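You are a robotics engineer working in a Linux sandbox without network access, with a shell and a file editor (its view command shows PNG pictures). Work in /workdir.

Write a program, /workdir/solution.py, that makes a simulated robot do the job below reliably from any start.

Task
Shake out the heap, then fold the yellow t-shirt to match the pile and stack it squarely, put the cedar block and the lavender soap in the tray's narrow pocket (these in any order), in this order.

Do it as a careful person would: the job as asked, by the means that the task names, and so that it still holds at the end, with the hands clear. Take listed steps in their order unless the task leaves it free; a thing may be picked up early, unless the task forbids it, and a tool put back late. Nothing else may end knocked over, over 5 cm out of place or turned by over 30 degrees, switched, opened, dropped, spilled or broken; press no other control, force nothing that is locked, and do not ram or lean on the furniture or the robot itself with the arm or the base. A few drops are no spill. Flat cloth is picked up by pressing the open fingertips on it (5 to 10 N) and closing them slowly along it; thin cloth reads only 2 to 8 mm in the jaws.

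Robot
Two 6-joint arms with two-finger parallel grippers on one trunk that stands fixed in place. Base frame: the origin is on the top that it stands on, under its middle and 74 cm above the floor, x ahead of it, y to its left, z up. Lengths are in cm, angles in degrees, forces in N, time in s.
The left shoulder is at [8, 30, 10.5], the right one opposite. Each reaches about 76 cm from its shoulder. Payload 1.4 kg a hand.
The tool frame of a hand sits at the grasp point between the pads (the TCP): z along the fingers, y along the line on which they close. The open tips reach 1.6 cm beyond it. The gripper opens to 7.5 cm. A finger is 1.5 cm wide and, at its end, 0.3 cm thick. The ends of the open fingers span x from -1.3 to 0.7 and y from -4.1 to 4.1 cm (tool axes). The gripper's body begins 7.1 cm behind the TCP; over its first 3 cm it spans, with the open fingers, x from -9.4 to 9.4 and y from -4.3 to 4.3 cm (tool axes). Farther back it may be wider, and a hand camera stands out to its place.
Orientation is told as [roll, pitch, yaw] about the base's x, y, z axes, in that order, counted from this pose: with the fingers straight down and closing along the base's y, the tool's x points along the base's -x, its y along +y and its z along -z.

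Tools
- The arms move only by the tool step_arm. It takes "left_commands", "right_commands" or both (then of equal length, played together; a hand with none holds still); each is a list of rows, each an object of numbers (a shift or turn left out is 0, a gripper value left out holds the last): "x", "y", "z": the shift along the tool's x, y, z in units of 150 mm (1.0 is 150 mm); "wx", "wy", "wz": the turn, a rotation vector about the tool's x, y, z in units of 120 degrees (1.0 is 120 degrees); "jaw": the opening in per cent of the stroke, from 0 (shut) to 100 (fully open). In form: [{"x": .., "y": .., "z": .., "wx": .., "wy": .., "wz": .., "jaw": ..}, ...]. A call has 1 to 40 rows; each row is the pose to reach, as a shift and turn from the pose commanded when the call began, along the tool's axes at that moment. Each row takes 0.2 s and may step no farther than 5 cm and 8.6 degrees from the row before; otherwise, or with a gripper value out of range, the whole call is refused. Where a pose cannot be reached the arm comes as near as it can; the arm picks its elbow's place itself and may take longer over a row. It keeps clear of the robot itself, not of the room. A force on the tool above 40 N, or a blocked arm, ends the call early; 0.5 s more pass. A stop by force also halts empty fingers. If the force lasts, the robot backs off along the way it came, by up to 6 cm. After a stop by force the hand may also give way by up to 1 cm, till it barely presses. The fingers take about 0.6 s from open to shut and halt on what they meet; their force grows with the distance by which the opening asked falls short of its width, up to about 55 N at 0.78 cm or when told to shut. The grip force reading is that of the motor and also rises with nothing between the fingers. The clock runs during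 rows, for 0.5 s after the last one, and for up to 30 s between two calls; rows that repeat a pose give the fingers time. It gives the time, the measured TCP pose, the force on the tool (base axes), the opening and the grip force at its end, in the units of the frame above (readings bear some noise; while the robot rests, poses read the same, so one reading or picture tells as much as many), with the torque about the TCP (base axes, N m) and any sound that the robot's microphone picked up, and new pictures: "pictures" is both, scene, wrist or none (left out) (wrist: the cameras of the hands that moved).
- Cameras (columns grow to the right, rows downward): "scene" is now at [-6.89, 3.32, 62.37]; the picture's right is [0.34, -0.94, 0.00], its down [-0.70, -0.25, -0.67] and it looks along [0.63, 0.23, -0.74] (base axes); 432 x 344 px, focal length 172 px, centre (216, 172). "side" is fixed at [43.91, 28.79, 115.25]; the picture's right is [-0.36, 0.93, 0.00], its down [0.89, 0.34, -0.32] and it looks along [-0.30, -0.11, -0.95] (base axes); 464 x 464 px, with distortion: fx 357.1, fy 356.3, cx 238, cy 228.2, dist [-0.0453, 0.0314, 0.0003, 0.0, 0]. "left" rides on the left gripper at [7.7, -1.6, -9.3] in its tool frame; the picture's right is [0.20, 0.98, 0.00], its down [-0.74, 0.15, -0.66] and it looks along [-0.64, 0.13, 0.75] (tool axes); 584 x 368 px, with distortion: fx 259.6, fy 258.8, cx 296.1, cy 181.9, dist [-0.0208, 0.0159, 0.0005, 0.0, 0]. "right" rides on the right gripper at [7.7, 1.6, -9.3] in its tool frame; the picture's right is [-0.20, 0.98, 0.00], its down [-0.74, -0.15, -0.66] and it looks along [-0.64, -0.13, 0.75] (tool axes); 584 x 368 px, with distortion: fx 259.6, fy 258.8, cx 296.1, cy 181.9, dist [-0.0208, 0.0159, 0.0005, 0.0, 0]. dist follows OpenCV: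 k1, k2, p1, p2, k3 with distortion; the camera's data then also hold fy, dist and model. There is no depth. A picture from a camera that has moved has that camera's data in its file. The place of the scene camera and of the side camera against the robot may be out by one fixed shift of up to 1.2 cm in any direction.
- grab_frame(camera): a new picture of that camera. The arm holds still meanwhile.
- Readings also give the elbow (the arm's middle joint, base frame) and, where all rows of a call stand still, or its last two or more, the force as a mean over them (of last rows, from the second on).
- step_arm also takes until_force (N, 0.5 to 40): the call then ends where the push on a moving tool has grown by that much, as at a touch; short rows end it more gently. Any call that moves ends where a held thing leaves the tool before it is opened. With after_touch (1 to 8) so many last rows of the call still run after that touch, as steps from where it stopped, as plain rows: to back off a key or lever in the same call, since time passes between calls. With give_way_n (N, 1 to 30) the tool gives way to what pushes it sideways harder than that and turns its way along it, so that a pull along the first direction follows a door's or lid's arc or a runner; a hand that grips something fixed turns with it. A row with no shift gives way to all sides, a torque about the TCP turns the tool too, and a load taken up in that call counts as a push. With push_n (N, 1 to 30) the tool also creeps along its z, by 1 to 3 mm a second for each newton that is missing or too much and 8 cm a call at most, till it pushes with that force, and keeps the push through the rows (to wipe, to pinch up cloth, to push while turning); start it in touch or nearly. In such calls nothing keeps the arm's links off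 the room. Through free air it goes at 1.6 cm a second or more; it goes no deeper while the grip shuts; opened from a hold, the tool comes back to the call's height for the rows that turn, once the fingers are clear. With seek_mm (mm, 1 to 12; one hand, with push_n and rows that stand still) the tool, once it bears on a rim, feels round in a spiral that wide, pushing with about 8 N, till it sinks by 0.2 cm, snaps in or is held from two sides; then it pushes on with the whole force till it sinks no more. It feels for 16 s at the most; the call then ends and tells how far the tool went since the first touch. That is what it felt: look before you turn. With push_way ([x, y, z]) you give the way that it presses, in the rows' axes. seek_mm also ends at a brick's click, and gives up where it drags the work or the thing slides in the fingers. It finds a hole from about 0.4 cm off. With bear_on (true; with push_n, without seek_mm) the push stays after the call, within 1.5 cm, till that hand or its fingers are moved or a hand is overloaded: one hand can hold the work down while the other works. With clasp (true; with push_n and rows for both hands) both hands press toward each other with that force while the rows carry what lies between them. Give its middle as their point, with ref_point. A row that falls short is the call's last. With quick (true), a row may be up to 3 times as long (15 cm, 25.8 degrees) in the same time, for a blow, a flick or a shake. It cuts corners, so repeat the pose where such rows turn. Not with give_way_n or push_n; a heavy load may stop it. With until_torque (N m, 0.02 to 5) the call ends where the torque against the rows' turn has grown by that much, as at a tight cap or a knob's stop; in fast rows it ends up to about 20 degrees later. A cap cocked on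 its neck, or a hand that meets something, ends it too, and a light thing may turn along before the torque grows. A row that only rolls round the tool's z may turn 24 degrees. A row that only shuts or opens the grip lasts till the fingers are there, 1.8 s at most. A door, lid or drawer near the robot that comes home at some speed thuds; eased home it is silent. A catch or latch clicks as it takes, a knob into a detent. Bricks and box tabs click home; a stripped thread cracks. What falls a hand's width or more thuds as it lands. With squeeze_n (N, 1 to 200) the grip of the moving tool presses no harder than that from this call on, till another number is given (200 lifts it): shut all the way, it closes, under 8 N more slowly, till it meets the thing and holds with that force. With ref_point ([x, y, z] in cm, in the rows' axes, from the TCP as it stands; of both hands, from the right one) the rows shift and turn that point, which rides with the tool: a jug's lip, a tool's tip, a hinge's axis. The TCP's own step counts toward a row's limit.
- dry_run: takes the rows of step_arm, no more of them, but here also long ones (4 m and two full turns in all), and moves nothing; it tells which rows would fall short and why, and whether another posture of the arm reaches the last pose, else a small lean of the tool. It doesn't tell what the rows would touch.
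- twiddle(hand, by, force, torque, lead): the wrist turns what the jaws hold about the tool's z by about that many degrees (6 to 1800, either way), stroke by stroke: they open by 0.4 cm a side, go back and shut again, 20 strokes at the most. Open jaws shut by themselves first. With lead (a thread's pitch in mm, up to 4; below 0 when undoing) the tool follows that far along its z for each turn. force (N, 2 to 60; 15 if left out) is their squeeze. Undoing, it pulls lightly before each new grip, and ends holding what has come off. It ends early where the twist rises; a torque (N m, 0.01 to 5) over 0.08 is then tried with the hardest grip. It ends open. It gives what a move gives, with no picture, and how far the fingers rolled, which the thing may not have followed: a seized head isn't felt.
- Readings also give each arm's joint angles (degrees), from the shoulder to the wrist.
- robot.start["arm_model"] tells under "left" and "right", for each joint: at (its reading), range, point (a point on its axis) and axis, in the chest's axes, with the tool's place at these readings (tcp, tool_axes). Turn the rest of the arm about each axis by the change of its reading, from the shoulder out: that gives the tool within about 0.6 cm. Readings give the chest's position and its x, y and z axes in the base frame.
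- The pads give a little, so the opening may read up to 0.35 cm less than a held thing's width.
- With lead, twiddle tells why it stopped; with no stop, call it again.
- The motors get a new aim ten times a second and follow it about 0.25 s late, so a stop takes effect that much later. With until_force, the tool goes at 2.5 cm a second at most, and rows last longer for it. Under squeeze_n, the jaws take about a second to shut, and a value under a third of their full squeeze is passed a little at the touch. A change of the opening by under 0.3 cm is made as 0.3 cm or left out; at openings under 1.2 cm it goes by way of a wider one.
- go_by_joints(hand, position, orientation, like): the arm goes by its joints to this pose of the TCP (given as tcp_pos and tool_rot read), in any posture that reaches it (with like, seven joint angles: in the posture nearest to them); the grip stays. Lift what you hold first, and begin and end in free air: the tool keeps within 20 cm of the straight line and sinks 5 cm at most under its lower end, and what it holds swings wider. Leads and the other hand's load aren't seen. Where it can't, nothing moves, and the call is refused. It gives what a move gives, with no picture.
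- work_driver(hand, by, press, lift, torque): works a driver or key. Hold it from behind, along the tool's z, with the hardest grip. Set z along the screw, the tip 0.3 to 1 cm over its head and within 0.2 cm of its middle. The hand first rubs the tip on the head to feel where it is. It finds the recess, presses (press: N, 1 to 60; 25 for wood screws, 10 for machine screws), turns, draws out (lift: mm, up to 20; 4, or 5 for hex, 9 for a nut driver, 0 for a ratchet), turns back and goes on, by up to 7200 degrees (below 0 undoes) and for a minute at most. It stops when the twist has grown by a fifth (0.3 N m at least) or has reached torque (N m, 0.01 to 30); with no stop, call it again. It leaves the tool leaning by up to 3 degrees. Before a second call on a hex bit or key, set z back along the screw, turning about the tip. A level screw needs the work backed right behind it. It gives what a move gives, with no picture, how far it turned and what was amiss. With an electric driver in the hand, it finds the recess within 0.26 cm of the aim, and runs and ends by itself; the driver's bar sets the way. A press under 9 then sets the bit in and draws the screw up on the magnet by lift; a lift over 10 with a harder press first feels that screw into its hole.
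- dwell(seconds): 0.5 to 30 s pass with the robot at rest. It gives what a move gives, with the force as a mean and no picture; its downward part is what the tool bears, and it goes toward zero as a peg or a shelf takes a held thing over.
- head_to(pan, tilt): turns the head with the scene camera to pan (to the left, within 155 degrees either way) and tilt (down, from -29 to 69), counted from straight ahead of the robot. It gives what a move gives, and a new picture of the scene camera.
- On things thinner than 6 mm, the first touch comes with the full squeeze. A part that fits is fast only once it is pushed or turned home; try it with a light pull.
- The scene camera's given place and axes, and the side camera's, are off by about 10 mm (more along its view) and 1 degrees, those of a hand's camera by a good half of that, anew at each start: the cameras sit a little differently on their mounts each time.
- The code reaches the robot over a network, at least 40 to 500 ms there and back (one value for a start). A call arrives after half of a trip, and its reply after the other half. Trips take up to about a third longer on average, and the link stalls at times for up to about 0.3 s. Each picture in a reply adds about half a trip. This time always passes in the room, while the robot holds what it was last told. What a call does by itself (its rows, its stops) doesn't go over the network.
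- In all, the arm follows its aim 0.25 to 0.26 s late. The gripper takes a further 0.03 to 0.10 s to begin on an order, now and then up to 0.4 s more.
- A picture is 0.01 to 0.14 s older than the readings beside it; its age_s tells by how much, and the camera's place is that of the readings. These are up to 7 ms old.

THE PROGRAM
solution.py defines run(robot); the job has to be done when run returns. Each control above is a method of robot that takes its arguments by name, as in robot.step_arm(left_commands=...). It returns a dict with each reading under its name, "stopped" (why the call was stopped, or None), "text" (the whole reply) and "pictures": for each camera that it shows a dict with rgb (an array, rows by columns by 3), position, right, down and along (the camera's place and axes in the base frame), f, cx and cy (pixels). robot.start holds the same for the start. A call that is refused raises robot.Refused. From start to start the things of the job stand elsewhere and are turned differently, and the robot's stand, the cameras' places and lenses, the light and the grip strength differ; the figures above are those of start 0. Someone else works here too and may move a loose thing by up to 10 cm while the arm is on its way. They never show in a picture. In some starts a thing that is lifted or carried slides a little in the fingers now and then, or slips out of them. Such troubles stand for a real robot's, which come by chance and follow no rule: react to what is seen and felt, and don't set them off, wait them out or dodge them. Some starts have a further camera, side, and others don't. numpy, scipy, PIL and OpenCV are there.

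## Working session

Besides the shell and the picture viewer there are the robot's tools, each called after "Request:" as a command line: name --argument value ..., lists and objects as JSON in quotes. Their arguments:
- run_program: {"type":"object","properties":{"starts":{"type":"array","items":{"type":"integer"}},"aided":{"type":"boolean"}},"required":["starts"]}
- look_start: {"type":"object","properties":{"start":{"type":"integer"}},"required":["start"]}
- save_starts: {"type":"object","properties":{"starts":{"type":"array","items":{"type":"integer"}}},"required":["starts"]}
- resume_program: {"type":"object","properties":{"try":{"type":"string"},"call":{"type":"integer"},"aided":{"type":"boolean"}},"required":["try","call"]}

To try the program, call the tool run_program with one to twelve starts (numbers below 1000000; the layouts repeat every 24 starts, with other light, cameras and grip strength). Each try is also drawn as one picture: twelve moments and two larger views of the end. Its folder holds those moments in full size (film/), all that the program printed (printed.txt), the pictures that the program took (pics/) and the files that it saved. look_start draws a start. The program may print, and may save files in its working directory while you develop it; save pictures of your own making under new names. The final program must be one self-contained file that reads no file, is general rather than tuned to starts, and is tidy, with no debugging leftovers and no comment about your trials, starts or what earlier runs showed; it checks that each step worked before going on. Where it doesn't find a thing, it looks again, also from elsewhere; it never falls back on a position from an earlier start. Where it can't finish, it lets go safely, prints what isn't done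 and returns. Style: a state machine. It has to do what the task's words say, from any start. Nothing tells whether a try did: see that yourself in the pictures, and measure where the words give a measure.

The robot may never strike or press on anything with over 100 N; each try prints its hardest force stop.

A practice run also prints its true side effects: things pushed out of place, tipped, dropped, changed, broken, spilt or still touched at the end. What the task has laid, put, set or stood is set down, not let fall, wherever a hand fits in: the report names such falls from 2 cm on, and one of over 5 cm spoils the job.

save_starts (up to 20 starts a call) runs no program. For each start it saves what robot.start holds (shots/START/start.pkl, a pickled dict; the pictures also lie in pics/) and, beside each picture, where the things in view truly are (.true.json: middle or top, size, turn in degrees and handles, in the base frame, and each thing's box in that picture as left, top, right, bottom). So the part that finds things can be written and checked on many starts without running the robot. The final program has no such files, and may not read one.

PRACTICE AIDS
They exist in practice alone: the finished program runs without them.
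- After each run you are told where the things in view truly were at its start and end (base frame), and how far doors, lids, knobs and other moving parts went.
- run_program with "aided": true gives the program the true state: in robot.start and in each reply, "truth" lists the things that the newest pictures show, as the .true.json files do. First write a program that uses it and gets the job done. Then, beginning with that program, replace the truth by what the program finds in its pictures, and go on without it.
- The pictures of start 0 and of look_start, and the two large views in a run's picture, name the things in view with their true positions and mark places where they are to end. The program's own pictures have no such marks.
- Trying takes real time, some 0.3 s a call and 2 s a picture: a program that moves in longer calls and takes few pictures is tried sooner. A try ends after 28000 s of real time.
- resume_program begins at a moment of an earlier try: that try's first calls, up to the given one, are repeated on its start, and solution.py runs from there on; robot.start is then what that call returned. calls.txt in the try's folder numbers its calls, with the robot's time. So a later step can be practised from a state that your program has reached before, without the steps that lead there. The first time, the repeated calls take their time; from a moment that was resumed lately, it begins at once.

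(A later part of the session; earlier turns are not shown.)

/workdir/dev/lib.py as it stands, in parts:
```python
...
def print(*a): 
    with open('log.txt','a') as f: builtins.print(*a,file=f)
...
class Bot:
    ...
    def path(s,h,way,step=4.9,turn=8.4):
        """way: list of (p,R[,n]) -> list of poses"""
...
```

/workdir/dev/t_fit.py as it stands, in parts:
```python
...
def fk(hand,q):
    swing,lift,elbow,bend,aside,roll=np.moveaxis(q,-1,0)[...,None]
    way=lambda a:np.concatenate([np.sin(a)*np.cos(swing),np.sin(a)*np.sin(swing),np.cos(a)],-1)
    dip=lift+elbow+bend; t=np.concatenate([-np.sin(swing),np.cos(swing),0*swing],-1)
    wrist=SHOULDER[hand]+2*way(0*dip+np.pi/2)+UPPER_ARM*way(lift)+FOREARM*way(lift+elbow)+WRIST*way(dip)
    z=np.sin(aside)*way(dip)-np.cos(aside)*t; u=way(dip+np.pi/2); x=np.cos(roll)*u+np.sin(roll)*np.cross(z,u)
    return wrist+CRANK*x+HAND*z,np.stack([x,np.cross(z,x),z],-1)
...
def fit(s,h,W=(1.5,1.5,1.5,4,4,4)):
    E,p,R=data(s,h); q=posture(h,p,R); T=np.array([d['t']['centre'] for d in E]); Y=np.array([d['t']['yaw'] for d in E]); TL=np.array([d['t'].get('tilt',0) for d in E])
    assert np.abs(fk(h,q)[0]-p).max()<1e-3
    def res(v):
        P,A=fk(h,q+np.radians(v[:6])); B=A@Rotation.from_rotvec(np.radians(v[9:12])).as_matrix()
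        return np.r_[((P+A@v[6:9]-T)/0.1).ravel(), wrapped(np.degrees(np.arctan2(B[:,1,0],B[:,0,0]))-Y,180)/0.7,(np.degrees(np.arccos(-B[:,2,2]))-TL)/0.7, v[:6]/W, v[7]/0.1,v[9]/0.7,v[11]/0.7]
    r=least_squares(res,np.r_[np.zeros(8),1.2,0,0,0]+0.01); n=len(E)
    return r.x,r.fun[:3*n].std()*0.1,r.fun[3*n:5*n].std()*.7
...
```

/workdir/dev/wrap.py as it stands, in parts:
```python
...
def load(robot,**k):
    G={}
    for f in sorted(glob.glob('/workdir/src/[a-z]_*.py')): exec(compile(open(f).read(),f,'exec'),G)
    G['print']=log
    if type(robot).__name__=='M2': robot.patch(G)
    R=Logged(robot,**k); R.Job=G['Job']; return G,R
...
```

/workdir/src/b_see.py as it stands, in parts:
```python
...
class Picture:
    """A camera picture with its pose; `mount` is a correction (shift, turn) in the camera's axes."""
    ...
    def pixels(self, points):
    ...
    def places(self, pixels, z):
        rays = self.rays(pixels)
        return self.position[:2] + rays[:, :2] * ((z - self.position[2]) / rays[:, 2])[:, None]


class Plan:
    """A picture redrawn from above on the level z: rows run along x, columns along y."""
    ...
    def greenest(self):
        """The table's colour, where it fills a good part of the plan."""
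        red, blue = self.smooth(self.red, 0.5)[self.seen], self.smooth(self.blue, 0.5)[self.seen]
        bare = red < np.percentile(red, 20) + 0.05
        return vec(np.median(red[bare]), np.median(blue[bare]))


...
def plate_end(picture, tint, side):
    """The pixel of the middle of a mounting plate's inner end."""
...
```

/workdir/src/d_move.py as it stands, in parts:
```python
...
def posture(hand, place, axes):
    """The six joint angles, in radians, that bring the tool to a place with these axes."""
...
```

```bash
cd /workdir; sed -n 300,610p src/e_job.py
```

```text
        self.move("left").by(*(goal - at)[:2], speed=6).wait(2).to({"left": goal}).play()
        self.move("left").jaw(3).wait(4).by(z=11).play()
        self.tray = stops[-1]

    def tray_route(self, goal):
        """The stops on the tray's way: it has to get past the left arm's foot, and makes a quarter turn."""
        lane, home = min(self.front - 5, 34), self.tray if self.home is None else self.home
        stops = [vec(lane, home[1], 0)] + [vec(lane, 30 - 3 * step, -30 * step) for step in range(4)] + [vec(TRAY_NEAR[0], 12, -90)]
        if goal[2] < -45:
            return [stop for stop in stops[:-1] if stop[1] < self.tray[1] + 1 and self.tray[2] > -80] + [goal]
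        return [stop for stop in stops[::-1] if stop[1] > self.tray[1] + 1 and self.tray[1] < home[1] - 6] + [goal]

    def take_fold(self, floor=0.0):
        """Pinches the folded shirt by the ends of its last fold; gives the middle between the hands and their distance."""
        points, out = self.packet(floor)
        far, near = end_places(points, out, 1, 1.6)
        span, held = max(np.linalg.norm(far - near), 15), (far + near) / 2 - V.get("bite", 0.8) * left_of(out)
        print("fold", far, near, bearing(out), np.ptp(points @ left_of(out)))
        grips = abreast(held, floor + PRESS, bearing(out), span, TAKE_FOLD)
        self.pinch(grips, V.get("gap1", 3.6), 7, {"left": grips["left"] + (5, 10, 13, 0, 0, 0), "right": grips["right"] + (5, -10, 10, 0, 0, 0)})
        return held, span

    # ---- states

    def survey(self):
        self.move().by(z=4).to(ASIDE, 50).play()
        for hand in HANDS:
            self.arms.settle(hand)
        self.mount, self.tint, self.front, self.right = calibrate(self.look())
        return V.get("state", "clear_area")

    def clear_area(self):
        """Parks the block and the soap at the table's right end, out of the shirt's way."""
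        places = {name: self.find(name)[0] for name in THINGS}
        spots = [vec(x, max(self.right + 4, -35)) for x in (min(self.front - 4, 38), 24.5)]
        for name, other in zip(THINGS, list(THINGS)[::-1]):
            if places[name][1] > -30.5:
                spot = max(spots, key=lambda spot: min(np.linalg.norm(spot - places[other]), 8))
                angle = self.take("right", name)
                self.put("right", spot, [wrapped(-angle - 30, 180) + 30, 0, 45])
                return "clear_area"
        self.move("right").wait(1).play("scene", squeeze_n=200)
        return "shake_out"

    def shake_out(self):
        plan, mask = self.shirt()
        tips = opposite_tips(resampled(plan.outline(mask)), plan.eye)
        across = unit(tips[0][0] - tips[1][0])
        grips = {}
        for hand, (tip, outward, _) in zip(HANDS, tips):
            outward = unit(outward + SIDE[hand] * across)
            if hand == "right":
                outward = heading(bearing(outward) + V.get("turn1", 25))
            grips[hand] = self.grip_pose(hand, tip - (1.3 if hand == "left" else 0.9) * outward, outward, 20 * -SIDE[hand])
        self.pinch(grips, 3.8, 11)
        both = lambda x, z, span: {hand: pose((x, 5 + SIDE[hand] * span / 2), z, -SIDE[hand] * 30) for hand in HANDS}
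        hem = min(self.front - 5, 37)
        self.carry(self.shake(self.move().by(z=10).to(both(self.front + 2, 36, 44), 35)))
        self.carry(self.move().to(both(self.front, 27, 44)).to(both(hem - V.get("trail", 15), 26, 43))
                   .to({"left": pose((21, 23), 5, 0), "right": pose((max(hem - 22, 16), -17), 6, 10)}))
        self.move().jaw(4, ["left"]).wait(4).by(z=3).to({"left": pose((22, 24), 15), "right": pose((19, -23), 8, 10)}).play()
        self.aside(self.move("left"))
        return "spread"

    def spread(self):
        plan, mask = self.shirt()
        ring = resampled(plan.outline(mask))
        corner, outward, _ = max(corners(ring), key=lambda c: c[0] @ heading(-30))
        left_yaw = -10
        grip = self.grip_pose("left", corner - 1.7 * outward, heading(bearing(outward) + 45), -70)
        print("corner", corner, bearing(outward), grip)
        self.pinch({"left": grip}, first={"left": pose((34, 20), 14, grip[3] / 2)})
        right_yaw, lead, span = V.get("y2", 70), V.get("lead", 9), V.get("span", 30.5)
        both = lambda x, z, ahead, above: {"left": pose((x, span - 11.5), z, left_yaw), "right": pose((x - ahead, -11.5), z + above, right_yaw)}
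        out = self.front + 4
        self.carry(self.shake(self.move().by(z=10).to(both(out, 28, 0, lead), 35)))
        self.carry(self.move().to(both(out, 8, 0, lead)).to(both(out - 8, 6, lead - 1, 2))
                   .to(both(23, 4, lead, 0)).to(both(18, 2.6, lead, 0)).wait(1), "scene")
        return "fold_near"

    def fold_near(self):
        flap, starts, ends = (self.body - self.size[1]) / 2, dict(self.arms.pose), {}
        for hand, beyond in zip(HANDS, (-1.2, V.get("lead", 9) - 1.2)):
            end = pose(starts[hand][:2] + (2 * (flap + beyond) - V.get("bend", 0.5), 0), 2.7, starts[hand][3])
            ends[hand] = leaning(end, vec(-1, 0), V.get("tilt", 20))
        self.follow(arc(starts, ends))
        self.let_go()
        return "draw_in"

    def drag(self, way, x):
        """Takes the near (-1) or far (1) folded edge by its ends and draws it square to this x."""
        plan, mask = self.shirt()
        points = plan.points(mask)
        normal, edge = side_line(points, vec(way, 0), sorted(way * (points[:, 1].mean() + vec(-14, 14))))
        along, inset = way * left_of(normal), V.get("band", 2.0)
        band = points[np.abs(points @ normal - edge + inset) < 0.6] @ along
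        grips, ends = {}, {}
        for hand, end in zip(HANDS, (band.max() - 1.3, band.min() + 1.3)):
            grips[hand] = pose((edge - inset) * normal + end * along, PRESS, closing_yaw(along, 0))
            ends[hand] = pose((x - way * inset, STRIP[1] + end - band.max()), 2.6)
        print("drag", grips, ends)
        self.pinch(grips)
        self.carry(self.move().by(z=2.2).to(ends, 15).wait(1))
        self.let_go()

    def draw_in(self):
        self.drag(-1, np.clip(self.front - 36, 11.5, STRIP[0]))
        return "fold_far"

    def draw_out(self):
        self.drag(1, STRIP[0] + self.size[1])
        return "fold_half"

    def fold_far(self):
        """Folds the far side in by the hem's corner and the cuff; again, where either has stayed out."""
        plan, mask = self.shirt()
        points, ring = plan.points(mask), resampled(plan.outline(mask))
        normal, edge = side_line(points, vec(-1, 0), (-16, 14))
        out, along = -normal, -left_of(normal)
        line, again = self.size[1] - edge, self.visits["fold_far"] > 1
        hem_end = ring @ along > (ring @ along).max() - 16
        tips = [max(ring[hem_end], key=lambda p: p @ (out + along)), max(ring[~hem_end], key=lambda p: p @ (out - 0.4 * along * (not again)))]
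        grips, ends = {}, {}
        for hand, tip, depth in zip(HANDS, tips, (5.0, 11.0)):
            print("far", hand, tip, tip @ out - line)
            if tip @ out - line > 2:
                place = tip - V.get("deep", 0.7) * out - SIDE[hand] * 1.3 * along * (hand == "left" or not again)
                place = place - max(0, place[0] - self.front + 2.2) * out
                beyond, yaw = place @ out - line, closing_yaw(out, -90 * SIDE[hand])
                grips[hand] = pose(place, PRESS, yaw)
                inside = max(beyond - V.get("bend", 0.5), depth * again)
                ends[hand] = leaning(pose(place - (beyond + inside) * out, 3.0, yaw), out, V.get("tilt", 20))
        if not grips or self.visits["fold_far"] > 3:
            return "draw_out"
        self.pinch(grips)
        self.follow(arc(grips, ends))
        self.let_go(*grips)
        return "fold_far"

    def fold_half(self):
        plan, mask = self.shirt(1.0)
        points = plan.points(mask)
        near, far = side_line(points, vec(-1, 0), (-14, 16))[0], side_line(points, vec(1, 0), (-16, 14))[0]
        out = unit(far - near)
        along = left_of(out)
        collar, hem = np.quantile(points @ along, (0.002, 0.998))
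        sides = lambda low, high: np.quantile(points[(points @ along > low) & (points @ along < high)] @ out, (0.995, 0.005))
        drift = sides(collar + 5, collar + 12).mean() - sides(hem - 5, hem).mean()
        line, ear = collar + V.get("length", 23.4) - 0.7, 2.6
        starts, ends = {}, {}
        for hand, side in zip(HANDS, sides(hem - 5, hem)):
            across = side - SIDE[hand] * 1.5
            reach = (points[np.abs(points @ out - across) < 0.6] @ along).max()
            starts[hand] = across * out + (reach - 0.9) * along
            ends[hand] = (across + drift) * out + (2 * line - reach + ear + V.get("bulge", 1.0)) * along
        way = [{hand: by_tips(hand, pose(starts[hand] + share * (ends[hand] - starts[hand]), z, bearing(out) + yaw, pitch, roll))
                for hand, (yaw, pitch, roll) in zip(HANDS, angles)} for share, z, *angles in HALF_FOLD]
        print("half", collar, hem, drift, starts, ends)
        self.pinch({"right": way[0]["right"]}, gap=3.6, height=6)
        self.carry(self.move("right").to(way[1]))
        self.pinch({"left": way[0]["left"]}, gap=3.6, height=6, first={"left": way[0]["left"] + (3, 12, 11, 0, 0, 0)})
        self.follow(way[1:], 20)
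        self.release_flip()
        return "fetch_tray"

    def release_flip(self):
        """Lets go at the end of a flip to the right, brushing the pinched edge flat."""
        self.move().jaw(2.5).wait(3).by(y=-2.3, speed=10).by(x=0.5, z=4, speed=12).play()
        z = self.arms.pose["left"][2] + 5
        self.aside(self.move().to({"left": pose((38, 2), z + 2, -10, 0, -10), "right": pose((21, -23), z, 0, 10)}))

    def fetch_tray(self):
        """Brings the tray up to the folded shirt, since only one arm reaches its own place."""
        goal = vec(TRAY_NEAR[0], self.packet()[0][:, 1].max() + 6.3 + TRAY[0] / 2, -90)
        self.find_tray()
        self.slide_tray(self.tray_route(goal))
        self.aside(self.move("left"))
        return "draw_up"

    def draw_up(self):
        self.pile = self.find_pile(self.find_tray())
        self.twist = self.tray[2] + 90
        print("mid", self.home, self.tray, self.pile)
        start, span = self.take_fold()
        end = vec(self.tray[0] + self.pile[1], 20.5)
        self.follow([abreast(start + share * (end - start), z, 0, span, splay) for share, z, *splay in DRAW_UP], 12)
        motion = self.move().jaw(3).wait(4).by(y=0.7, z=3, speed=10)
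        motion.to({"left": motion.pose["left"] + (2, 4, 4, 0, 0, 0), "right": motion.pose["right"] + (0, -3, 4, 0, 0, 0)})
        self.aside(motion.to({"left": pose((38, 32), 17, 0, 0, -10), "right": pose((23, -8), 17, 0, 10)}))
        return "shift_tray"

    def shift_tray(self):
        self.find_tray()
        self.slide_tray([TRAY_NEAR])
        self.aside(self.move("left").by(x=7, z=2))
        return "stack"

    def stack(self):
        """Rolls the shirt over on the pile. Its loose end stays down all the while, so that nothing swings open."""
        self.find_tray()
        along = heading(self.tray[2])
        middle = self.tray[:2] + self.pile[0] * along + self.pile[1] * left_of(along)
        print("near", self.tray, middle)
        span = self.take_fold(PILE_TOP)[1]
        way = [abreast(middle + ahead * along, PILE_TOP + z, self.tray[2] + 90, span, splay) for ahead, z, *splay in ROLL_OVER]
        self.follow(way, 16)
        self.release_flip()
        self.done.add("shirt")
        return V.get("after", "return_tray")

    def return_tray(self):
        if self.home is not None:
            self.find_tray()
            miss = np.abs(self.tray - self.home)
            print("back", self.tray, self.home, self.twist)
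            if (miss > (1.2, 1.2, 3.5)).any() and self.visits["return_tray"] <= 3:
                if miss.max() < 12:
                    self.twist += self.tray[2] - self.home[2]
                self.slide_tray(self.tray_route(self.home))
                return "return_tray"
            self.aside(self.move("left"))
        return V.get("last", "hand_over")

    def waiting(self):
        return [name for name in THINGS if name not in self.done]

    def hand_over(self):
        """Sets the next small thing down where the left hand gets at it."""
        if not self.waiting():
            return None
        name = self.waiting()[0]
        place, _ = self.find(name)
        if place[1] > HANDOVER[1] - 10:
            return "stow"
        angle = self.take("right", name)
        self.put("right", HANDOVER, [wrapped(90 - angle - 30, 180) + 30])
        return "hand_over"

    def pocket_view(self, z):
        picture, middle = Picture(self.arms.reading["pictures"]["left"]), self.tray[:2] + POCKET * heading(self.tray[2])
        window = [(one - 18, one + 18) for one in middle]
        return Plan(picture, *window, z, Plan(picture, *window, z).greenest()), middle

    def stow(self):
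        name, lean = self.waiting()[0], 15
        self.find_tray()
        self.aside(self.move("left"))
        angle = self.take("left", name, by_ends=True, pitches=(lean,))
        onward, start, floor = heading(self.tray[2]), self.arms.pose["left"], self.arms.measured("left")[0][2] + FLOOR
        pocket, yaw = self.tray[:2] + POCKET * onward, self.tray[2] + wrapped(90 - angle, 180)
        first = np.clip(54 - pocket[1], 3.8, 8.3)
        spot = pocket + (first - 7.6 * (len(self.waiting()) == 1)) * left_of(onward)
        bends = np.array([(27, min(self.tray[1] - 18, 30)), (max(pocket[0], 16), 40), (spot[0], min(spot[1], 47)), spot])
        lift = 8.4 if self.over_pile(np.linspace(bends[:-1], bends[1:], 9), 3.5).any() else 4.0
        way = [pose(bend, GRASP + lift, yaw + turn, lean) for bend, turn in zip(bends, (-35, -15, 0, 0))]
        self.bring("left", [start + (0, 0, 2.8, 0, 0, 0), np.r_[way[0][:2], GRASP + 2.8, way[0][3:]]] + way, pictures="wrist")
        plan, middle = self.pocket_view(RIM)
        fit = plan.frame(POCKET_LINES, middle, self.tray[2], 5, 8)
        print("pocket", middle, fit, lift)
        at = lambda shift, lift: pose(spot + shift * onward, GRASP + lift, yaw, lean)
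        for shift in (0, 1.2, -1.2):
            self.bring("left", [at(shift, 4), at(shift, FLOOR - 0.1)], 8)
            if self.arms.measured("left")[0][2] < floor + 0.9:
                break
            self.bring("left", [at(shift, 4)], 8)
        else:
            self.bring("left", way[::-1])
            self.put("left", HANDOVER, [yaw])
            raise Trouble("the %s did not go into the pocket" % name)
        self.move("left").jaw(self.arms.opening("left") + 1.5).wait(4).by(z=4, speed=10).by(z=6).wait(1).play("wrist")
        plan, _ = self.pocket_view(1.4)
        print("laid", spot, small_things(plan, name, plan.seen & ~self.over_pile(np.dstack([plan.x, plan.y]), 1.5))[:2])
        self.aside(self.move("left"))
        self.done.add(name)
        return "hand_over"


SHIRT_STATES = ("clear_area", "shake_out", "spread", "fold_near", "draw_in", "fold_far", "draw_out", "fold_half",
                "fetch_tray", "draw_up", "shift_tray", "stack")


def run(robot):
    job, state, failures = Job(robot), "survey", Counter()
    while state:
        job.visits[state] += 1
        try:
            state = getattr(job, state)()
        except (Trouble, robot.Refused) as trouble:
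            print("%s: %s" % (state, trouble))
            failures[state] += 1
            keeps_hold = state == "spread" and failures[state] < 3 and job.arms.pose["right"][0] < 25 and job.arms.pose["right"][1] < -18
            try:
                job.recover(["left"] if keeps_hold else HANDS)
            except (Trouble, robot.Refused):
                break
            if failures[state] >= 3 or state in ("spread", "fold_near") and not keeps_hold:
                state = "return_tray" if state in SHIRT_STATES else None
            elif state == "stow":
                state = "hand_over"
    for name in ("shirt", *THINGS):
        if name not in job.done:
            print("Not done: the %s is not in its place." % name)
```

```bash
cd /workdir; cat dev/t_fit.py dev/t_views.py dev/exp_views.py dev/stub_main.py dev/wrap.py
```

```text
from t_hand import *
def fk(hand,q):
    swing,lift,elbow,bend,aside,roll=np.moveaxis(q,-1,0)[...,None]
    way=lambda a:np.concatenate([np.sin(a)*np.cos(swing),np.sin(a)*np.sin(swing),np.cos(a)],-1)
    dip=lift+elbow+bend; t=np.concatenate([-np.sin(swing),np.cos(swing),0*swing],-1)
    wrist=SHOULDER[hand]+2*way(0*dip+np.pi/2)+UPPER_ARM*way(lift)+FOREARM*way(lift+elbow)+WRIST*way(dip)
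    z=np.sin(aside)*way(dip)-np.cos(aside)*t; u=way(dip+np.pi/2); x=np.cos(roll)*u+np.sin(roll)*np.cross(z,u)
    return wrist+CRANK*x+HAND*z,np.stack([x,np.cross(z,x),z],-1)
def data(s,h):
    D=pickle.load(open(f'/workdir/runs/033_start{s}/hand.pkl','rb'))[0]
    E=[d for d in D if d['hand']==h and d['t'] and d['tag'] in('shut','pose') and 2.8<d['o']<3.5]
    if not E: return
    p=np.array([d['pos'] for d in E]); R=Rotation.from_euler('xyz',[d['rot'] for d in E],degrees=True).as_matrix()@DOWN
    return E,p,R
def fit(s,h,W=(1.5,1.5,1.5,4,4,4)):
    E,p,R=data(s,h); q=posture(h,p,R); T=np.array([d['t']['centre'] for d in E]); Y=np.array([d['t']['yaw'] for d in E]); TL=np.array([d['t'].get('tilt',0) for d in E])
    assert np.abs(fk(h,q)[0]-p).max()<1e-3
    def res(v):
        P,A=fk(h,q+np.radians(v[:6])); B=A@Rotation.from_rotvec(np.radians(v[9:12])).as_matrix()
        return np.r_[((P+A@v[6:9]-T)/0.1).ravel(), wrapped(np.degrees(np.arctan2(B[:,1,0],B[:,0,0]))-Y,180)/0.7,(np.degrees(np.arccos(-B[:,2,2]))-TL)/0.7, v[:6]/W, v[7]/0.1,v[9]/0.7,v[11]/0.7]
    r=least_squares(res,np.r_[np.zeros(8),1.2,0,0,0]+0.01); n=len(E)
    return r.x,r.fun[:3*n].std()*0.1,r.fun[3*n:5*n].std()*.7
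if __name__=='__main__':
  for s in (29,32,38,48,45,30):
    for h in HANDS:
        if data(s,h) is None: continue
        v,a,b=fit(s,h); q=posture(h,np.array([[28,10*SIDE[h],2.]]),DOWN[None])
        print(s,h,'joints',v[:6],'grip',v[6:9],v[9:],'rms %.2f %.2f'%(a,b),'tcp err',(fk(h,q+np.radians(v[:6]))[0]-fk(h,q)[0])[0])
from t_fit import *
exec(open('/workdir/dev/bulk.py').read())
import itertools
CAM=vec(7.7,-1.6,-9.3); CA=np.array([[.2,.98,0],[-.74,.15,-.66],[-.64,.13,.75]]).T
h='left'
def see(q,v,T):
    P,A=fk(h,q+np.radians(v[:6])); C=P+A@(CAM+CA@v[6:9]); B=A@CA@Rotation.from_rotvec(np.radians(v[9:12])).as_matrix()
    d=(T-C)@B; return d[:2]/d[2],d[2]
def jac(f): return np.array([(f(np.eye(12)[i]*.01)-f(np.zeros(12)))/.01 for i in range(12)]).T
prior=vec(.7,.4,.7,2,1.5,2.7,.3,.3,.45,.35,.35,.35)
C=[]
for x,y,z,yaw,p in itertools.product((15,17,20),(-14,-9,-4,2,8,14),(11,15,22),range(-160,70,15),(0,-15)):
    ps=pose((x,y),z,yaw,p)[None]; A=tool_axes(h,ps)
    if joint_margin(h,ps[:,:3],A)[0]<2.5: continue
    b=bulk(h,ps[:,:3],A)
    if min(room(b[:,14:],b[:,:7])[0],room(b,POLE)[0])<3.2: continue
    q=posture(h,ps[:,:3],A)[0]
    for s in (1,-1):
        T=vec(5.95,20*s,.2); ok=True
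        for d in ((-5,-2*s),(5,-2*s),(5,4*s),(-5,4*s)):
            u,dist=see(q,np.zeros(12),T+(*d,0))
            if dist<5 or abs(u[0])>1.0 or not -.62<u[1]<(-.2 if abs(u[0])<.25 else 0 if abs(u[0])<.45 else .35): ok=False
        if ok:
            u,dist=see(q,np.zeros(12),T); J=jac(lambda v:see(q,v,T)[0])
            N=J[:,:6]@np.diag(vec(.12,.12,.12,.35,.35,.5)**2)@J[:,:6].T+np.eye(2)*(0.1/dist)**2+np.eye(2)*.003**2
            C.append((ps[0],s,J.T@np.linalg.inv(N)@J,dist))
print(len(C))
W=[jac(lambda v:fk(h,posture(h,vec(*p),DOWN)+np.radians(v[:6]))[0]) for p in ((34,15,2),(18,15,2),(34,-12,2),(12,56,2),(28,4,2))]
def score(I):
    S=np.linalg.inv(I); return np.sqrt(np.mean([np.diag(w@S@w.T) for w in W],0))
I0=np.diag(prior**-2.); print('prior',score(I0).round(2)*10)
np.set_printoptions(precision=2)

from collections import defaultdict
rng=np.random.default_rng(0); best=[]
for t in range(6):
    S=list(rng.integers(len(C),size=4))
    for it in range(3):
        for k in range(4):
            I=I0+sum(C[j][2] for i,j in enumerate(S) if i!=k)
            S[k]=min(range(len(C)),key=lambda j:(score(I+C[j][2])**2)@(1,1,.3)+1e-5*C[j][3]+1*(j in S[:k]+S[k+1:]))
    print([(C[j][0][:5].astype(int).tolist(),C[j][1]) for j in S],score(I0+sum(C[j][2] for j in S)))
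import sys; sys.path.insert(0,'/workdir/dev')
from wrap import *
import pickle
@safe
def run(robot):
    G,R=load(robot,side=False); globals().update({k:v for k,v in G.items() if k not in('run','print') and not k.startswith('__')})
    job=Job(R); job.survey(); D=[]
    for hand in HANDS:
        s=SIDE[hand]
        job.move(hand).jaw(0).travel({hand:pose((26,s*12),13,s*40)}).play()
        for x,y,z,yaw,p in ((17,12,12,50,0),(20,-9,12,50,0),(15,-4,12,-55,-15),(15,-12,12,-100,0),(15,-14,22,-145,0),(15,14,15,-160,0),(15,14,22,-160,-15)):
            job.move(hand).travel({hand:pose((x,s*y),z,s*yaw,p)}).wait(2).play('wrist'); r=job.arms.reading
            D.append(dict(hand=hand,reading={k:v for k,v in r.items() if k.startswith(hand)},pic=r['pictures'][hand]))
        job.move(hand).travel({hand:pose((26,s*20),15,-s*60)}).play(); job.aside(job.move(hand))
    pickle.dump(D,open('views.pkl','wb'))
import sys; sys.path.insert(0,'/workdir/dev')
from wrap import *
SET=dict()
VAR=[{}]*12
@safe
def run(robot):
    G,R=load(robot); V=G['V']; V.update(VAR[number()//24%12]); log(V)
    for f in ('gapcheck',): exec(compile(open('/workdir/dev/%s.py'%f).read(),f,'exec'),G)
    init=G['Job'].__init__
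    def start(job,robot): init(job,robot); job.__dict__.update({k:G['np'].array(v) for k,v in SET.items()})
    G['Job'].__init__=start
    G['run'](R)
"""Development harness: logs calls and truth, takes side pictures."""
import glob,os,time,traceback,builtins,numpy as np
def log(*a):
    with open('log.txt','a') as f: builtins.print(*a,file=f)
def number(): return int(os.getcwd().split('start')[-1].split('_')[0])
class Logged:
    def __init__(s,r,side=True): s.r=r;s.start=r.start;s.Refused=r.Refused;s.n=0;s.t0=time.time();s.side=side;s.truth={};s.take(r.start);s.job=None
    def take(s,r):
        for t in r.get('truth') or []:
            if t['name']!='folded t-shirt' or t['centre'][2]>2.5: s.truth[t['name']]=t
    def __getattr__(s,name):
        def f(**k):
            r=getattr(s.r,name)(**k); s.n+=1; s.take(r)
            import sys; fr=sys._getframe(1); names=[]
            while fr:
                if isinstance(fr.f_locals.get('self'),s.Job) and not fr.f_code.co_name.startswith('<'): names.append(fr.f_code.co_name)
                fr=fr.f_back
            if name=='dry_run':
                pass
                if 'fall short' in r['text']: log('   dry',' / '.join(l[:110] for l in r['text'].replace('hand would fall short','').replace('the arm would meet','').split('\n') if 'row' in l))
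                return r
            line=f"[{s.n}] {name[:4]} {'/'.join(names[::-1])} t={r.get('time_s')} real={time.time()-s.t0:.0f}"+(' STOP:'+str(r['stopped']) if r.get('stopped') else '')
            for h in('left','right'):
                if k.get(h+'_commands') or k.get('hand')==h:
                    line+=f" | {h[0]} {np.round(r[h+'_tcp_pos'],1).tolist()} {np.round(r[h+'_tool_rot']).astype(int).tolist()} F{np.round(r[h+'_contact_force']).astype(int).tolist()} o{r[h+'_opening']} g{r[h+'_finger_force']:.0f}"
            if name!='grab_frame': log(line.replace(', ',','))
            for l in r.get('text','').split('\n'):
                if l and (not l.startswith(('taken','time_s','left','right','chest','head')) or ' hand ' in l): log('   >',l[:260])
            if s.side and 'scene' in r['pictures'] and s.n>4 and names[-1] not in('survey','clear_area'):
                r2=s.r.grab_frame(camera='side'); s.n+=1; s.take(r2)
                t=s.truth.get('yellow t-shirt')
                if t: log('   shirt',str([t.get('own_corners'),'neck',t.get('neck'),'open',t.get('lies_open'),'top',t.get('top_z')]).replace(' ',''))
            return r
        return f
def load(robot,**k):
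    G={}
    for f in sorted(glob.glob('/workdir/src/[a-z]_*.py')): exec(compile(open(f).read(),f,'exec'),G)
    G['print']=log
    if type(robot).__name__=='M2': robot.patch(G)
    R=Logged(robot,**k); R.Job=G['Job']; return G,R
def safe(f):
    def g(robot):
        try: f(robot)
        except Exception as e: log(traceback.format_exc()); builtins.print('EXC',repr(e)[:200])
    return g
```

```bash
cd /workdir/dev; cat t_hand.py | head -20; cat > t_cal2.py <<'EOF'
from t_fit import *
np.set_printoptions(precision=2,suppress=True,linewidth=200)
def tool(hand,r): return np.array(r[hand+'_tcp_pos'],float),Rotation.from_euler('xyz',r[hand+'_tool_rot'],degrees=True).as_matrix()@DOWN
def corrected(hand,d,v):
    P0,A0=tool(hand,d['reading']); P,A=fk(hand,posture(hand,P0,A0)+np.radians(v[:6])); T=A@A0.T; pic=d['pic']
    return Picture({**pic,'position':P+T@(pic['position']-P0),**{k:T@pic[k] for k in('right','down','along')}},v[6:])
prior=vec(.7,.4,.7,2,1.5,2.7,.3,.3,.45,.35,.35,.35)
SIDES=[(1,),(1,),(-1,),(-1,),(-1,),(1,-1),(1,-1)]
def sight(hand,d,side,v):
    pic=corrected(hand,d,v)
    tint=Plan(pic,(0,25),sorted((side*8,side*30)),0).greenest()
    return plate_end(pic,tint,side)
def misses(v,hand,S):
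    out=[]
    for d,side,px in S:
        pic=corrected(hand,d,v); T=vec(np.mean(PLATE_X),side*PLATE_Y,PLATE_Z)
        out+=list((pic.pixels(T)-px)/(1.2+0.1*260/np.linalg.norm(T-pic.position)))
    return np.r_[out,v/prior]
if __name__=='__main__':
  for s in (29,32,38,48,45,26):
    D=pickle.load(open(f'/workdir/runs/034_start{s}/views.pkl','rb'))
    for h in HANDS:
        E=[d for d in D if d['hand']==h]; v=np.zeros(12)
        for it in range(3):
            S=[(d,sd*SIDE[h],sight(h,d,sd*SIDE[h],v)) for d,sds in zip(E,SIDES) for sd in sds]
            r=least_squares(misses,v,args=(h,S),loss='soft_l1' if it==0 else 'cauchy',f_scale=1.5); v=r.x
        q=posture(h,np.array([[28,10*SIDE[h],2.]]),DOWN[None])
        err=lambda v:(fk(h,q+np.radians(v[:6]))[0]-fk(h,q)[0])[0]
        print(s,h,'joints',v[:6],'cam',v[6:],'tcp',err(v),'\n     res',np.hypot(*r.fun[:-12].reshape(-1,2).T))
        try:
            w=fit(s,h)[0]; print('     ref   ',w[:6],'tcp',err(w))
        except Exception as e: pass
EOF
time python3 t_cal2.py
```

```text
import pickle,glob,numpy as np,sys
G={}
for f in sorted(glob.glob('/workdir/src/[a-z]_*.py')): exec(compile(open(f).read(),f,'exec'),G)
globals().update({k:v for k,v in G.items() if not k.startswith('__')})
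np.set_printoptions(precision=1,suppress=True,linewidth=200)
if __name__=='__main__':
  for s in sys.argv[1:]:
    D=pickle.load(open(f'/workdir/runs/033_start{s}/hand.pkl','rb'))[0]
    for h in HANDS:
        E=[d for d in D if d['hand']==h and d['t'] and d['tag'] in('shut','pose')]
        if not E: continue
        print(s,h)
        for d in E:
            p=np.array(d['pos']); t=d['t']; print('  ',d['tag'],p,np.array(d['rot']),'err',np.array(t['centre'])-p,'yaw',round(wrapped(t['yaw']-d['rot'][2],180),1),'tilt',t.get('tilt'))
29 left joints [ 0.11  0.73  0.02 -1.5  -2.39  2.82] cam [ 0.05 -0.07 -0.01  0.07 -0.01  0.02] tcp [ 0.03 -0.6  -0.33] 
     res [0.3  0.59 0.23 0.58 1.42 0.34 0.99 1.17 0.67]
29 right joints [ 0.62  1.09 -0.07 -2.39  0.44  3.59] cam [-0.03 -0.22 -0.58  0.07 -0.06 -0.  ] tcp [ 0.4   1.15 -0.62] 
     res [0.31 1.99 0.59 0.6  1.07 1.15 0.65 1.7  1.69]
     ref    [ 1.19  0.06  0.9  -1.56 -1.12  4.53] tcp [-0.12  0.62 -0.49]
32 left joints [1.   0.07 0.31 3.07 2.81 2.01] cam [-0.7  -0.04 -0.09 -0.19  0.    0.13] tcp [-0.36  2.08 -0.01] 
     res [1.17 0.7  1.14 0.73 1.98 2.11 0.61 0.95 2.07]
     ref    [ 0.1   0.88 -0.37  3.36  0.98  2.21] tcp [-0.84  1.23 -0.07]
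32 right joints [ 0.05  1.12  0.2  -1.57  1.47 -1.19] cam [-0.32 -0.03  0.38 -0.   -0.11 -0.04] tcp [ 0.02  0.49 -0.63] 
     res [0.5  0.78 0.79 0.13 0.57 0.43 1.35 0.45 0.86]
     ref    [ 0.25  0.04  0.71 -1.15  0.81 -0.9 ] tcp [-0.18  0.25 -0.29]
38 left joints [-0.68  0.67  0.21 -2.75  0.43 -0.24] cam [ 0.11 -0.45  0.41  0.11  0.16  0.09] tcp [ 0.57 -0.75 -0.57] 
     res [0.38 0.14 0.53 0.29 2.15 0.79 0.97 1.18 1.67]
     ref    [-1.01 -0.17  0.46 -2.51  2.85 -1.24] tcp [ 0.8  -0.33 -0.32]
38 right joints [ 0.06  1.08  0.3  -0.79  0.22  2.26] cam [ 0.4  -0.06  0.42 -0.04  0.15  0.07] tcp [-0.07  0.24 -0.66] 
     res [0.35 1.23 0.81 0.65 0.84 0.35 1.02 0.12 0.4 ]
     ref    [ 0.12  0.35 -0.15  0.21 -0.08  2.9 ] tcp [-0.06  0.22 -0.11]
48 left joints [2.14 0.17 0.46 3.64 0.69 1.08] cam [-0.   -0.71 -0.46 -0.12  0.26  0.27] tcp [-0.64  2.12  0.02] 
     res [1.02 1.15 0.93 1.38 2.62 2.59 1.19 0.96 2.02]
48 right joints [-0.14  0.49  0.17 -0.91  1.23  1.87] cam [ 0.22 -0.46 -0.72  0.22  0.23  0.13] tcp [ 0.    0.5  -0.29] 
     res [0.28 1.44 0.09 0.78 1.28 0.45 0.32 1.53 0.68]
     ref    [ 0.2  -0.    0.82 -1.13  0.35  0.63] tcp [-0.14  0.2  -0.33]
45 left joints [ 2.16  0.53  0.58  1.72 -2.18  4.34] cam [-0.13  0.15  0.27 -0.41  0.01  0.1 ] tcp [-0.56  1.31 -0.21] 
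     res [1.5  0.66 1.48 1.44 2.09 1.25 0.78 0.58 1.35]
45 right joints [ 0.32  0.4  -0.1  -1.72  1.98  3.03] cam [ 0.04  0.15  0.43 -0.07 -0.08 -0.03] tcp [ 0.12  1.25 -0.14] 
     res [0.61 0.44 0.65 1.   0.45 1.08 2.05 3.45 7.25]
     ref    [ 0.82  0.    1.01 -1.77  0.17  3.4 ] tcp [-0.2   0.7  -0.44]
26 left joints [-0.18  0.24  0.2  -1.83  0.17  5.33] cam [-0.13 -0.2   0.43  0.36 -0.32 -0.12] tcp [ 0.48  0.   -0.3 ] 
     res [ 0.69 10.51  0.04  0.11  0.89  0.52  0.38  0.57  0.79]
26 right joints [ 0.63 -0.08 -0.07 -0.8  -0.63  0.11] cam [-0.25 -0.13 -0.32  0.32 -0.22 -0.09] tcp [ 0.2   0.34 -0.01] 
     res [0.27 0.59 1.15 0.59 2.12 1.64 0.2  2.45 7.42]
real	0m34.283s
user	0m32.867s
sys	0m1.248s
```

```bash
cd /workdir/dev; cat > t_cal3.py <<'EOF'
from t_cal2 import *
import os
if not os.path.exists('sights.pkl'):
  A={}
  for s in (29,32,38,48,45,26):
    D=pickle.load(open(f'/workdir/runs/034_start{s}/views.pkl','rb'))
    for h in HANDS:
        E=[d for d in D if d['hand']==h]; v=np.zeros(12)
        for it in range(3):
            S=[(d,sd*SIDE[h],sight(h,d,sd*SIDE[h],v)) for d,sds in zip(E,SIDES) for sd in sds]
            v=least_squares(misses,v,args=(h,S),loss='soft_l1' if it==0 else 'cauchy',f_scale=1.5).x
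        A[s,h]=S,v
  pickle.dump(A,open('sights.pkl','wb'))
A=pickle.load(open('sights.pkl','rb'))
if __name__=='__main__':
  for (s,h),(S,v) in A.items():
    print(s,h)
    print('  raw ',' '.join('(%5.1f %5.1f)'%tuple(corrected(h,d,0*v).places(px,PLATE_Z)[0]-(5.95,20*sd)) for d,sd,px in S))
    print('  fit ',' '.join('(%5.1f %5.1f)'%tuple(corrected(h,d,v).places(px,PLATE_Z)[0]-(5.95,20*sd)) for d,sd,px in S))
    try:
        w=np.r_[fit(s,h)[0][:6],np.zeros(6)]
        print('  ref ',' '.join('(%5.1f %5.1f)'%tuple(corrected(h,d,w).places(px,PLATE_Z)[0]-(5.95,20*sd)) for d,sd,px in S))
    except Exception: pass
  S,v=A[29,'right']
  for d,sd,px in S: print(np.degrees(posture('right',*tool('right',d['reading']))),d['reading']['right_joint angles'],d['pic']['position'])
  tiles=[]
  for key in [(29,'right'),(32,'left'),(38,'left')]:
    row=[]
    for d,sd,px in A[key][0]:
        im=np.array(d['pic']['rgb'])[...,::-1].copy(); pic=corrected(key[1],d,A[key][1])
        c=cv2.getRectSubPix(im,(110,110),tuple(map(float,px))); c=cv2.resize(c,None,fx=2,fy=2,interpolation=cv2.INTER_CUBIC)
        c=np.clip(c*1.6,0,255).astype(np.uint8)
        for x in PLATE_X:
            for y in (20,24):
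                p=(pic.pixels(vec(x,y*sd,PLATE_Z))-px)*2+109.5; cv2.circle(c,tuple(p.round().astype(int)),1,(0,0,255),-1)
        cv2.circle(c,(110,110),1,(255,0,255),-1); row.append(c)
    tiles.append(np.hstack(row))
  cv2.imwrite('/workdir/out/a.png',np.vstack(tiles))
EOF
python3 t_cal3.py
```

```text
29 left
  raw  (  0.0   0.9) ( -1.1   2.1) (  1.4   0.8) (  0.8   0.2) (  0.6   0.4) (  0.4   1.0) (  3.0   2.2) (  0.9   0.3) (  2.5  -0.4)
  fit  (  0.0  -0.0) ( -0.1   0.2) (  0.0  -0.1) ( -0.1  -0.1) ( -0.3  -0.3) (  0.1  -0.0) (  0.3   0.3) (  0.2   0.1) ( -0.1   0.3)
29 right
  raw  (  0.0  -2.7) (  1.3  -5.8) ( -0.1  -1.2) (  0.3  -0.8) (  0.3  -1.4) ( -0.0  -1.4) ( -1.3  -3.0) (  1.4  -2.0) (  0.2  -5.1)
  fit  (  0.0   0.1) ( -0.0  -0.9) (  0.0   0.1) ( -0.0   0.2) ( -0.2   0.2) (  0.1   0.2) (  0.2  -0.3) (  0.3  -0.1) (  0.1  -0.9)
  ref  (  0.2  -1.1) ( -0.1  -2.8) (  0.6  -0.9) (  0.2  -0.1) ( -0.2  -0.3) (  0.2  -0.6) (  1.0  -2.8) (  0.9  -0.4) (  1.1  -2.0)
32 left
  raw  ( -0.5  -2.7) ( -1.1  -5.1) ( -0.9  -3.7) ( -1.5  -3.9) ( -2.5  -4.7) ( -1.2  -3.1) ( -1.9  -7.9) ( -2.4  -3.5) ( -2.7  -8.7)
  fit  ( -0.2   0.1) (  0.1  -0.2) ( -0.2   0.1) (  0.0  -0.2) (  0.3  -0.4) ( -0.4   0.3) (  0.0   0.2) ( -0.2  -0.2) (  0.4  -0.8)
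  ref  ( -1.7   0.0) ( -1.4  -0.3) ( -1.3  -0.0) ( -1.0  -0.3) ( -1.1  -0.9) ( -1.3  -0.6) ( -1.4  -0.8) ( -1.2  -0.6) ( -1.2  -0.8)
32 right
  raw  (  0.1  -0.8) ( -0.6  -2.5) (  0.1   0.4) ( -0.2  -0.0) (  0.1  -0.9) (  0.0  -1.3) (  1.5  -1.2) (  0.5  -1.0) (  1.3  -0.5)
  fit  (  0.1   0.0) ( -0.0  -0.3) ( -0.1   0.2) ( -0.0   0.0) ( -0.1   0.1) (  0.1   0.1) (  0.4  -0.2) (  0.1  -0.0) (  0.0  -0.4)
  ref  (  0.1  -0.3) ( -0.1  -1.4) ( -0.6   0.6) ( -0.7   0.1) ( -0.4  -0.5) (  0.0  -0.9) (  0.5  -0.7) (  0.2  -0.8) (  0.2  -0.8)
38 left
  raw  ( -1.4   2.2) ( -1.6   5.4) ( -0.3  -0.1) ( -0.6   0.4) ( -1.0   1.4) ( -1.4   1.7) ( -0.1   1.7) ( -0.6   2.3) (  0.0   3.6)
  fit  (  0.0   0.1) ( -0.0   0.0) (  0.0  -0.1) ( -0.0  -0.1) ( -0.5  -0.3) (  0.2  -0.1) (  0.3   0.1) (  0.0   0.2) ( -0.1   0.8)
  ref  (  0.6   1.1) (  0.3   1.5) (  0.9  -0.5) (  0.3  -0.7) ( -0.0  -0.4) (  0.6   0.5) (  1.3  -0.1) (  0.5   0.2) (  0.8  -0.9)
38 right
  raw  ( -0.6  -1.2) (  0.2  -2.9) ( -0.6   0.2) ( -0.0   0.4) (  0.3   0.3) (  0.5  -0.1) ( -1.1   1.3) (  0.6  -0.5) ( -0.5   0.2)
  fit  ( -0.1  -0.0) (  0.0  -0.5) ( -0.1   0.1) ( -0.0   0.2) (  0.1   0.2) (  0.0   0.1) (  0.3  -0.4) (  0.0  -0.0) (  0.1  -0.2)
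  ref  ( -1.0  -0.6) ( -1.3  -2.3) (  0.0   0.3) (  0.1   0.5) (  0.2   0.4) (  0.1   0.0) (  0.7   1.0) (  0.1  -0.0) (  0.4   1.5)
48 left
  raw  (  1.6  -1.9) (  1.5  -5.0) ( -1.0  -4.7) ( -2.5  -5.2) ( -3.2  -5.2) ( -1.3  -2.8) ( -3.5  -7.4) ( -2.2  -3.7) ( -3.9  -8.9)
  fit  ( -0.2   0.1) (  0.2  -0.1) ( -0.2  -0.0) ( -0.1  -0.4) (  0.5  -0.5) ( -0.5   0.4) (  0.1   0.5) ( -0.1  -0.2) (  0.4  -0.6)
48 right
  raw  (  0.5  -2.0) (  1.1  -3.4) (  0.8  -0.8) (  0.6   0.4) (  0.1   0.7) (  0.2   0.1) ( -0.9  -0.4) (  1.0   0.0) ( -0.2  -0.7)
  fit  (  0.0   0.1) ( -0.1  -0.6) (  0.0  -0.0) ( -0.1   0.2) ( -0.2   0.3) (  0.0   0.1) (  0.1  -0.1) (  0.3  -0.1) (  0.1  -0.4)
  ref  (  0.6  -1.3) (  0.9  -2.1) (  0.8  -0.7) (  0.4   0.6) ( -0.2   1.0) (  0.2   0.5) ( -0.8  -0.2) (  0.7   0.5) ( -0.4  -0.3)
45 left
  raw  (  0.7  -1.8) ( -0.2  -4.2) (  0.1  -1.6) ( -0.4  -2.5) ( -0.2  -2.9) (  1.0  -1.2) (  2.2  -3.1) (  0.2  -2.8) (  1.0  -8.7)
  fit  ( -0.3   0.1) (  0.1  -0.1) ( -0.3  -0.1) ( -0.1  -0.4) (  0.3  -0.4) ( -0.2   0.2) (  0.1   0.3) (  0.0  -0.1) (  0.2  -0.4)
45 right
  raw  ( -0.0  -2.0) (  1.3  -3.9) (  0.0  -2.1) (  1.1  -1.9) (  2.0  -2.1) (  1.6  -1.9) (  0.8  -4.1) (  2.7  -2.3) (  1.9  -0.2)
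  fit  ( -0.0   0.1) ( -0.0  -0.2) (  0.0   0.2) (  0.1   0.2) ( -0.1   0.0) (  0.3   0.1) (  0.4  -0.9) (  0.6  -0.3) (  0.7   3.5)
  ref  ( -0.0  -0.3) (  0.0  -0.9) (  0.1  -1.3) (  0.6  -1.1) (  1.0  -1.1) (  1.3  -1.0) (  1.9  -3.4) (  1.8  -0.9) (  2.1   2.4)
26 left
  raw  ( -1.7   0.2) ( -4.9   7.4) (  1.0  -0.3) (  0.0  -0.4) ( -0.8  -0.1) ( -1.5   0.3) (  2.8  -0.1) ( -1.3  -0.1) (  1.5  -1.7)
  fit  (  0.1  -0.0) (  0.0   4.4) ( -0.0  -0.0) (  0.0  -0.0) ( -0.1  -0.2) (  0.1  -0.0) (  0.1  -0.1) (  0.0   0.1) ( -0.1   0.3)
26 right
  raw  (  0.0  -0.4) (  0.1  -1.0) (  0.3  -0.1) ( -0.1  -0.2) ( -1.0  -0.5) ( -1.4  -0.5) ( -0.3  -1.2) ( -0.4  -1.1) (  0.2   1.5)
  fit  (  0.0   0.1) (  0.1   0.2) (  0.2  -0.2) (  0.1  -0.1) ( -0.6   0.2) ( -0.4   0.1) ( -0.0   0.1) (  0.1  -0.4) (  0.3   3.8)
[ 47.13 -15.83 104.54  90.65  90.32  96.93] [47.1, -15.9, 0.0, 118.4, 76.8, 89.7, 96.9] [13.04 -4.82 21.92]
[ 64.51  26.82  58.33  94.33  90.42 114.51] [64.5, 26.8, 0.0, 72.1, 80.6, 89.5, 114.6] [16.17 15.8  21.73]
[70.61 31.25 53.53 98.61 95.39 15.43] [70.6, 31.2, 0.0, 67.3, 84.8, 84.6, 15.5] [10.29 -1.03 21.93]
[ 79.74  42.88  31.19  99.26  90.03 -19.44] [79.7, 42.8, 0.0, 45.0, 85.5, 90.0, -19.5] [14.49  3.09 20.87]
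[ 84.07  32.62  28.59  98.6   88.2  -60.8 ] [84.1, 32.6, 0.0, 42.5, 84.7, 91.8, -60.8] [19.68  5.27 28.92]
[ 73.95 -20.07 101.13  98.46  89.67 -86.05] [73.9, -20.0, 0.0, 114.9, 84.7, 90.3, -86.1] [ 21.82 -18.34  24.63]
[ 73.95 -20.07 101.13  98.46  89.67 -86.05] [73.9, -20.0, 0.0, 114.9, 84.7, 90.3, -86.1] [ 21.82 -18.34  24.63]
[ 97.75 -30.75 100.14  97.91  63.01 -62.43] [97.7, -30.8, 0.0, 113.9, 84.1, 117.0, -62.5] [ 17.11 -21.04  31.47]
[ 97.75 -30.75 100.14  97.91  63.01 -62.43] [97.7, -30.8, 0.0, 113.9, 84.1, 117.0, -62.5] [ 17.11 -21.04  31.47]
```

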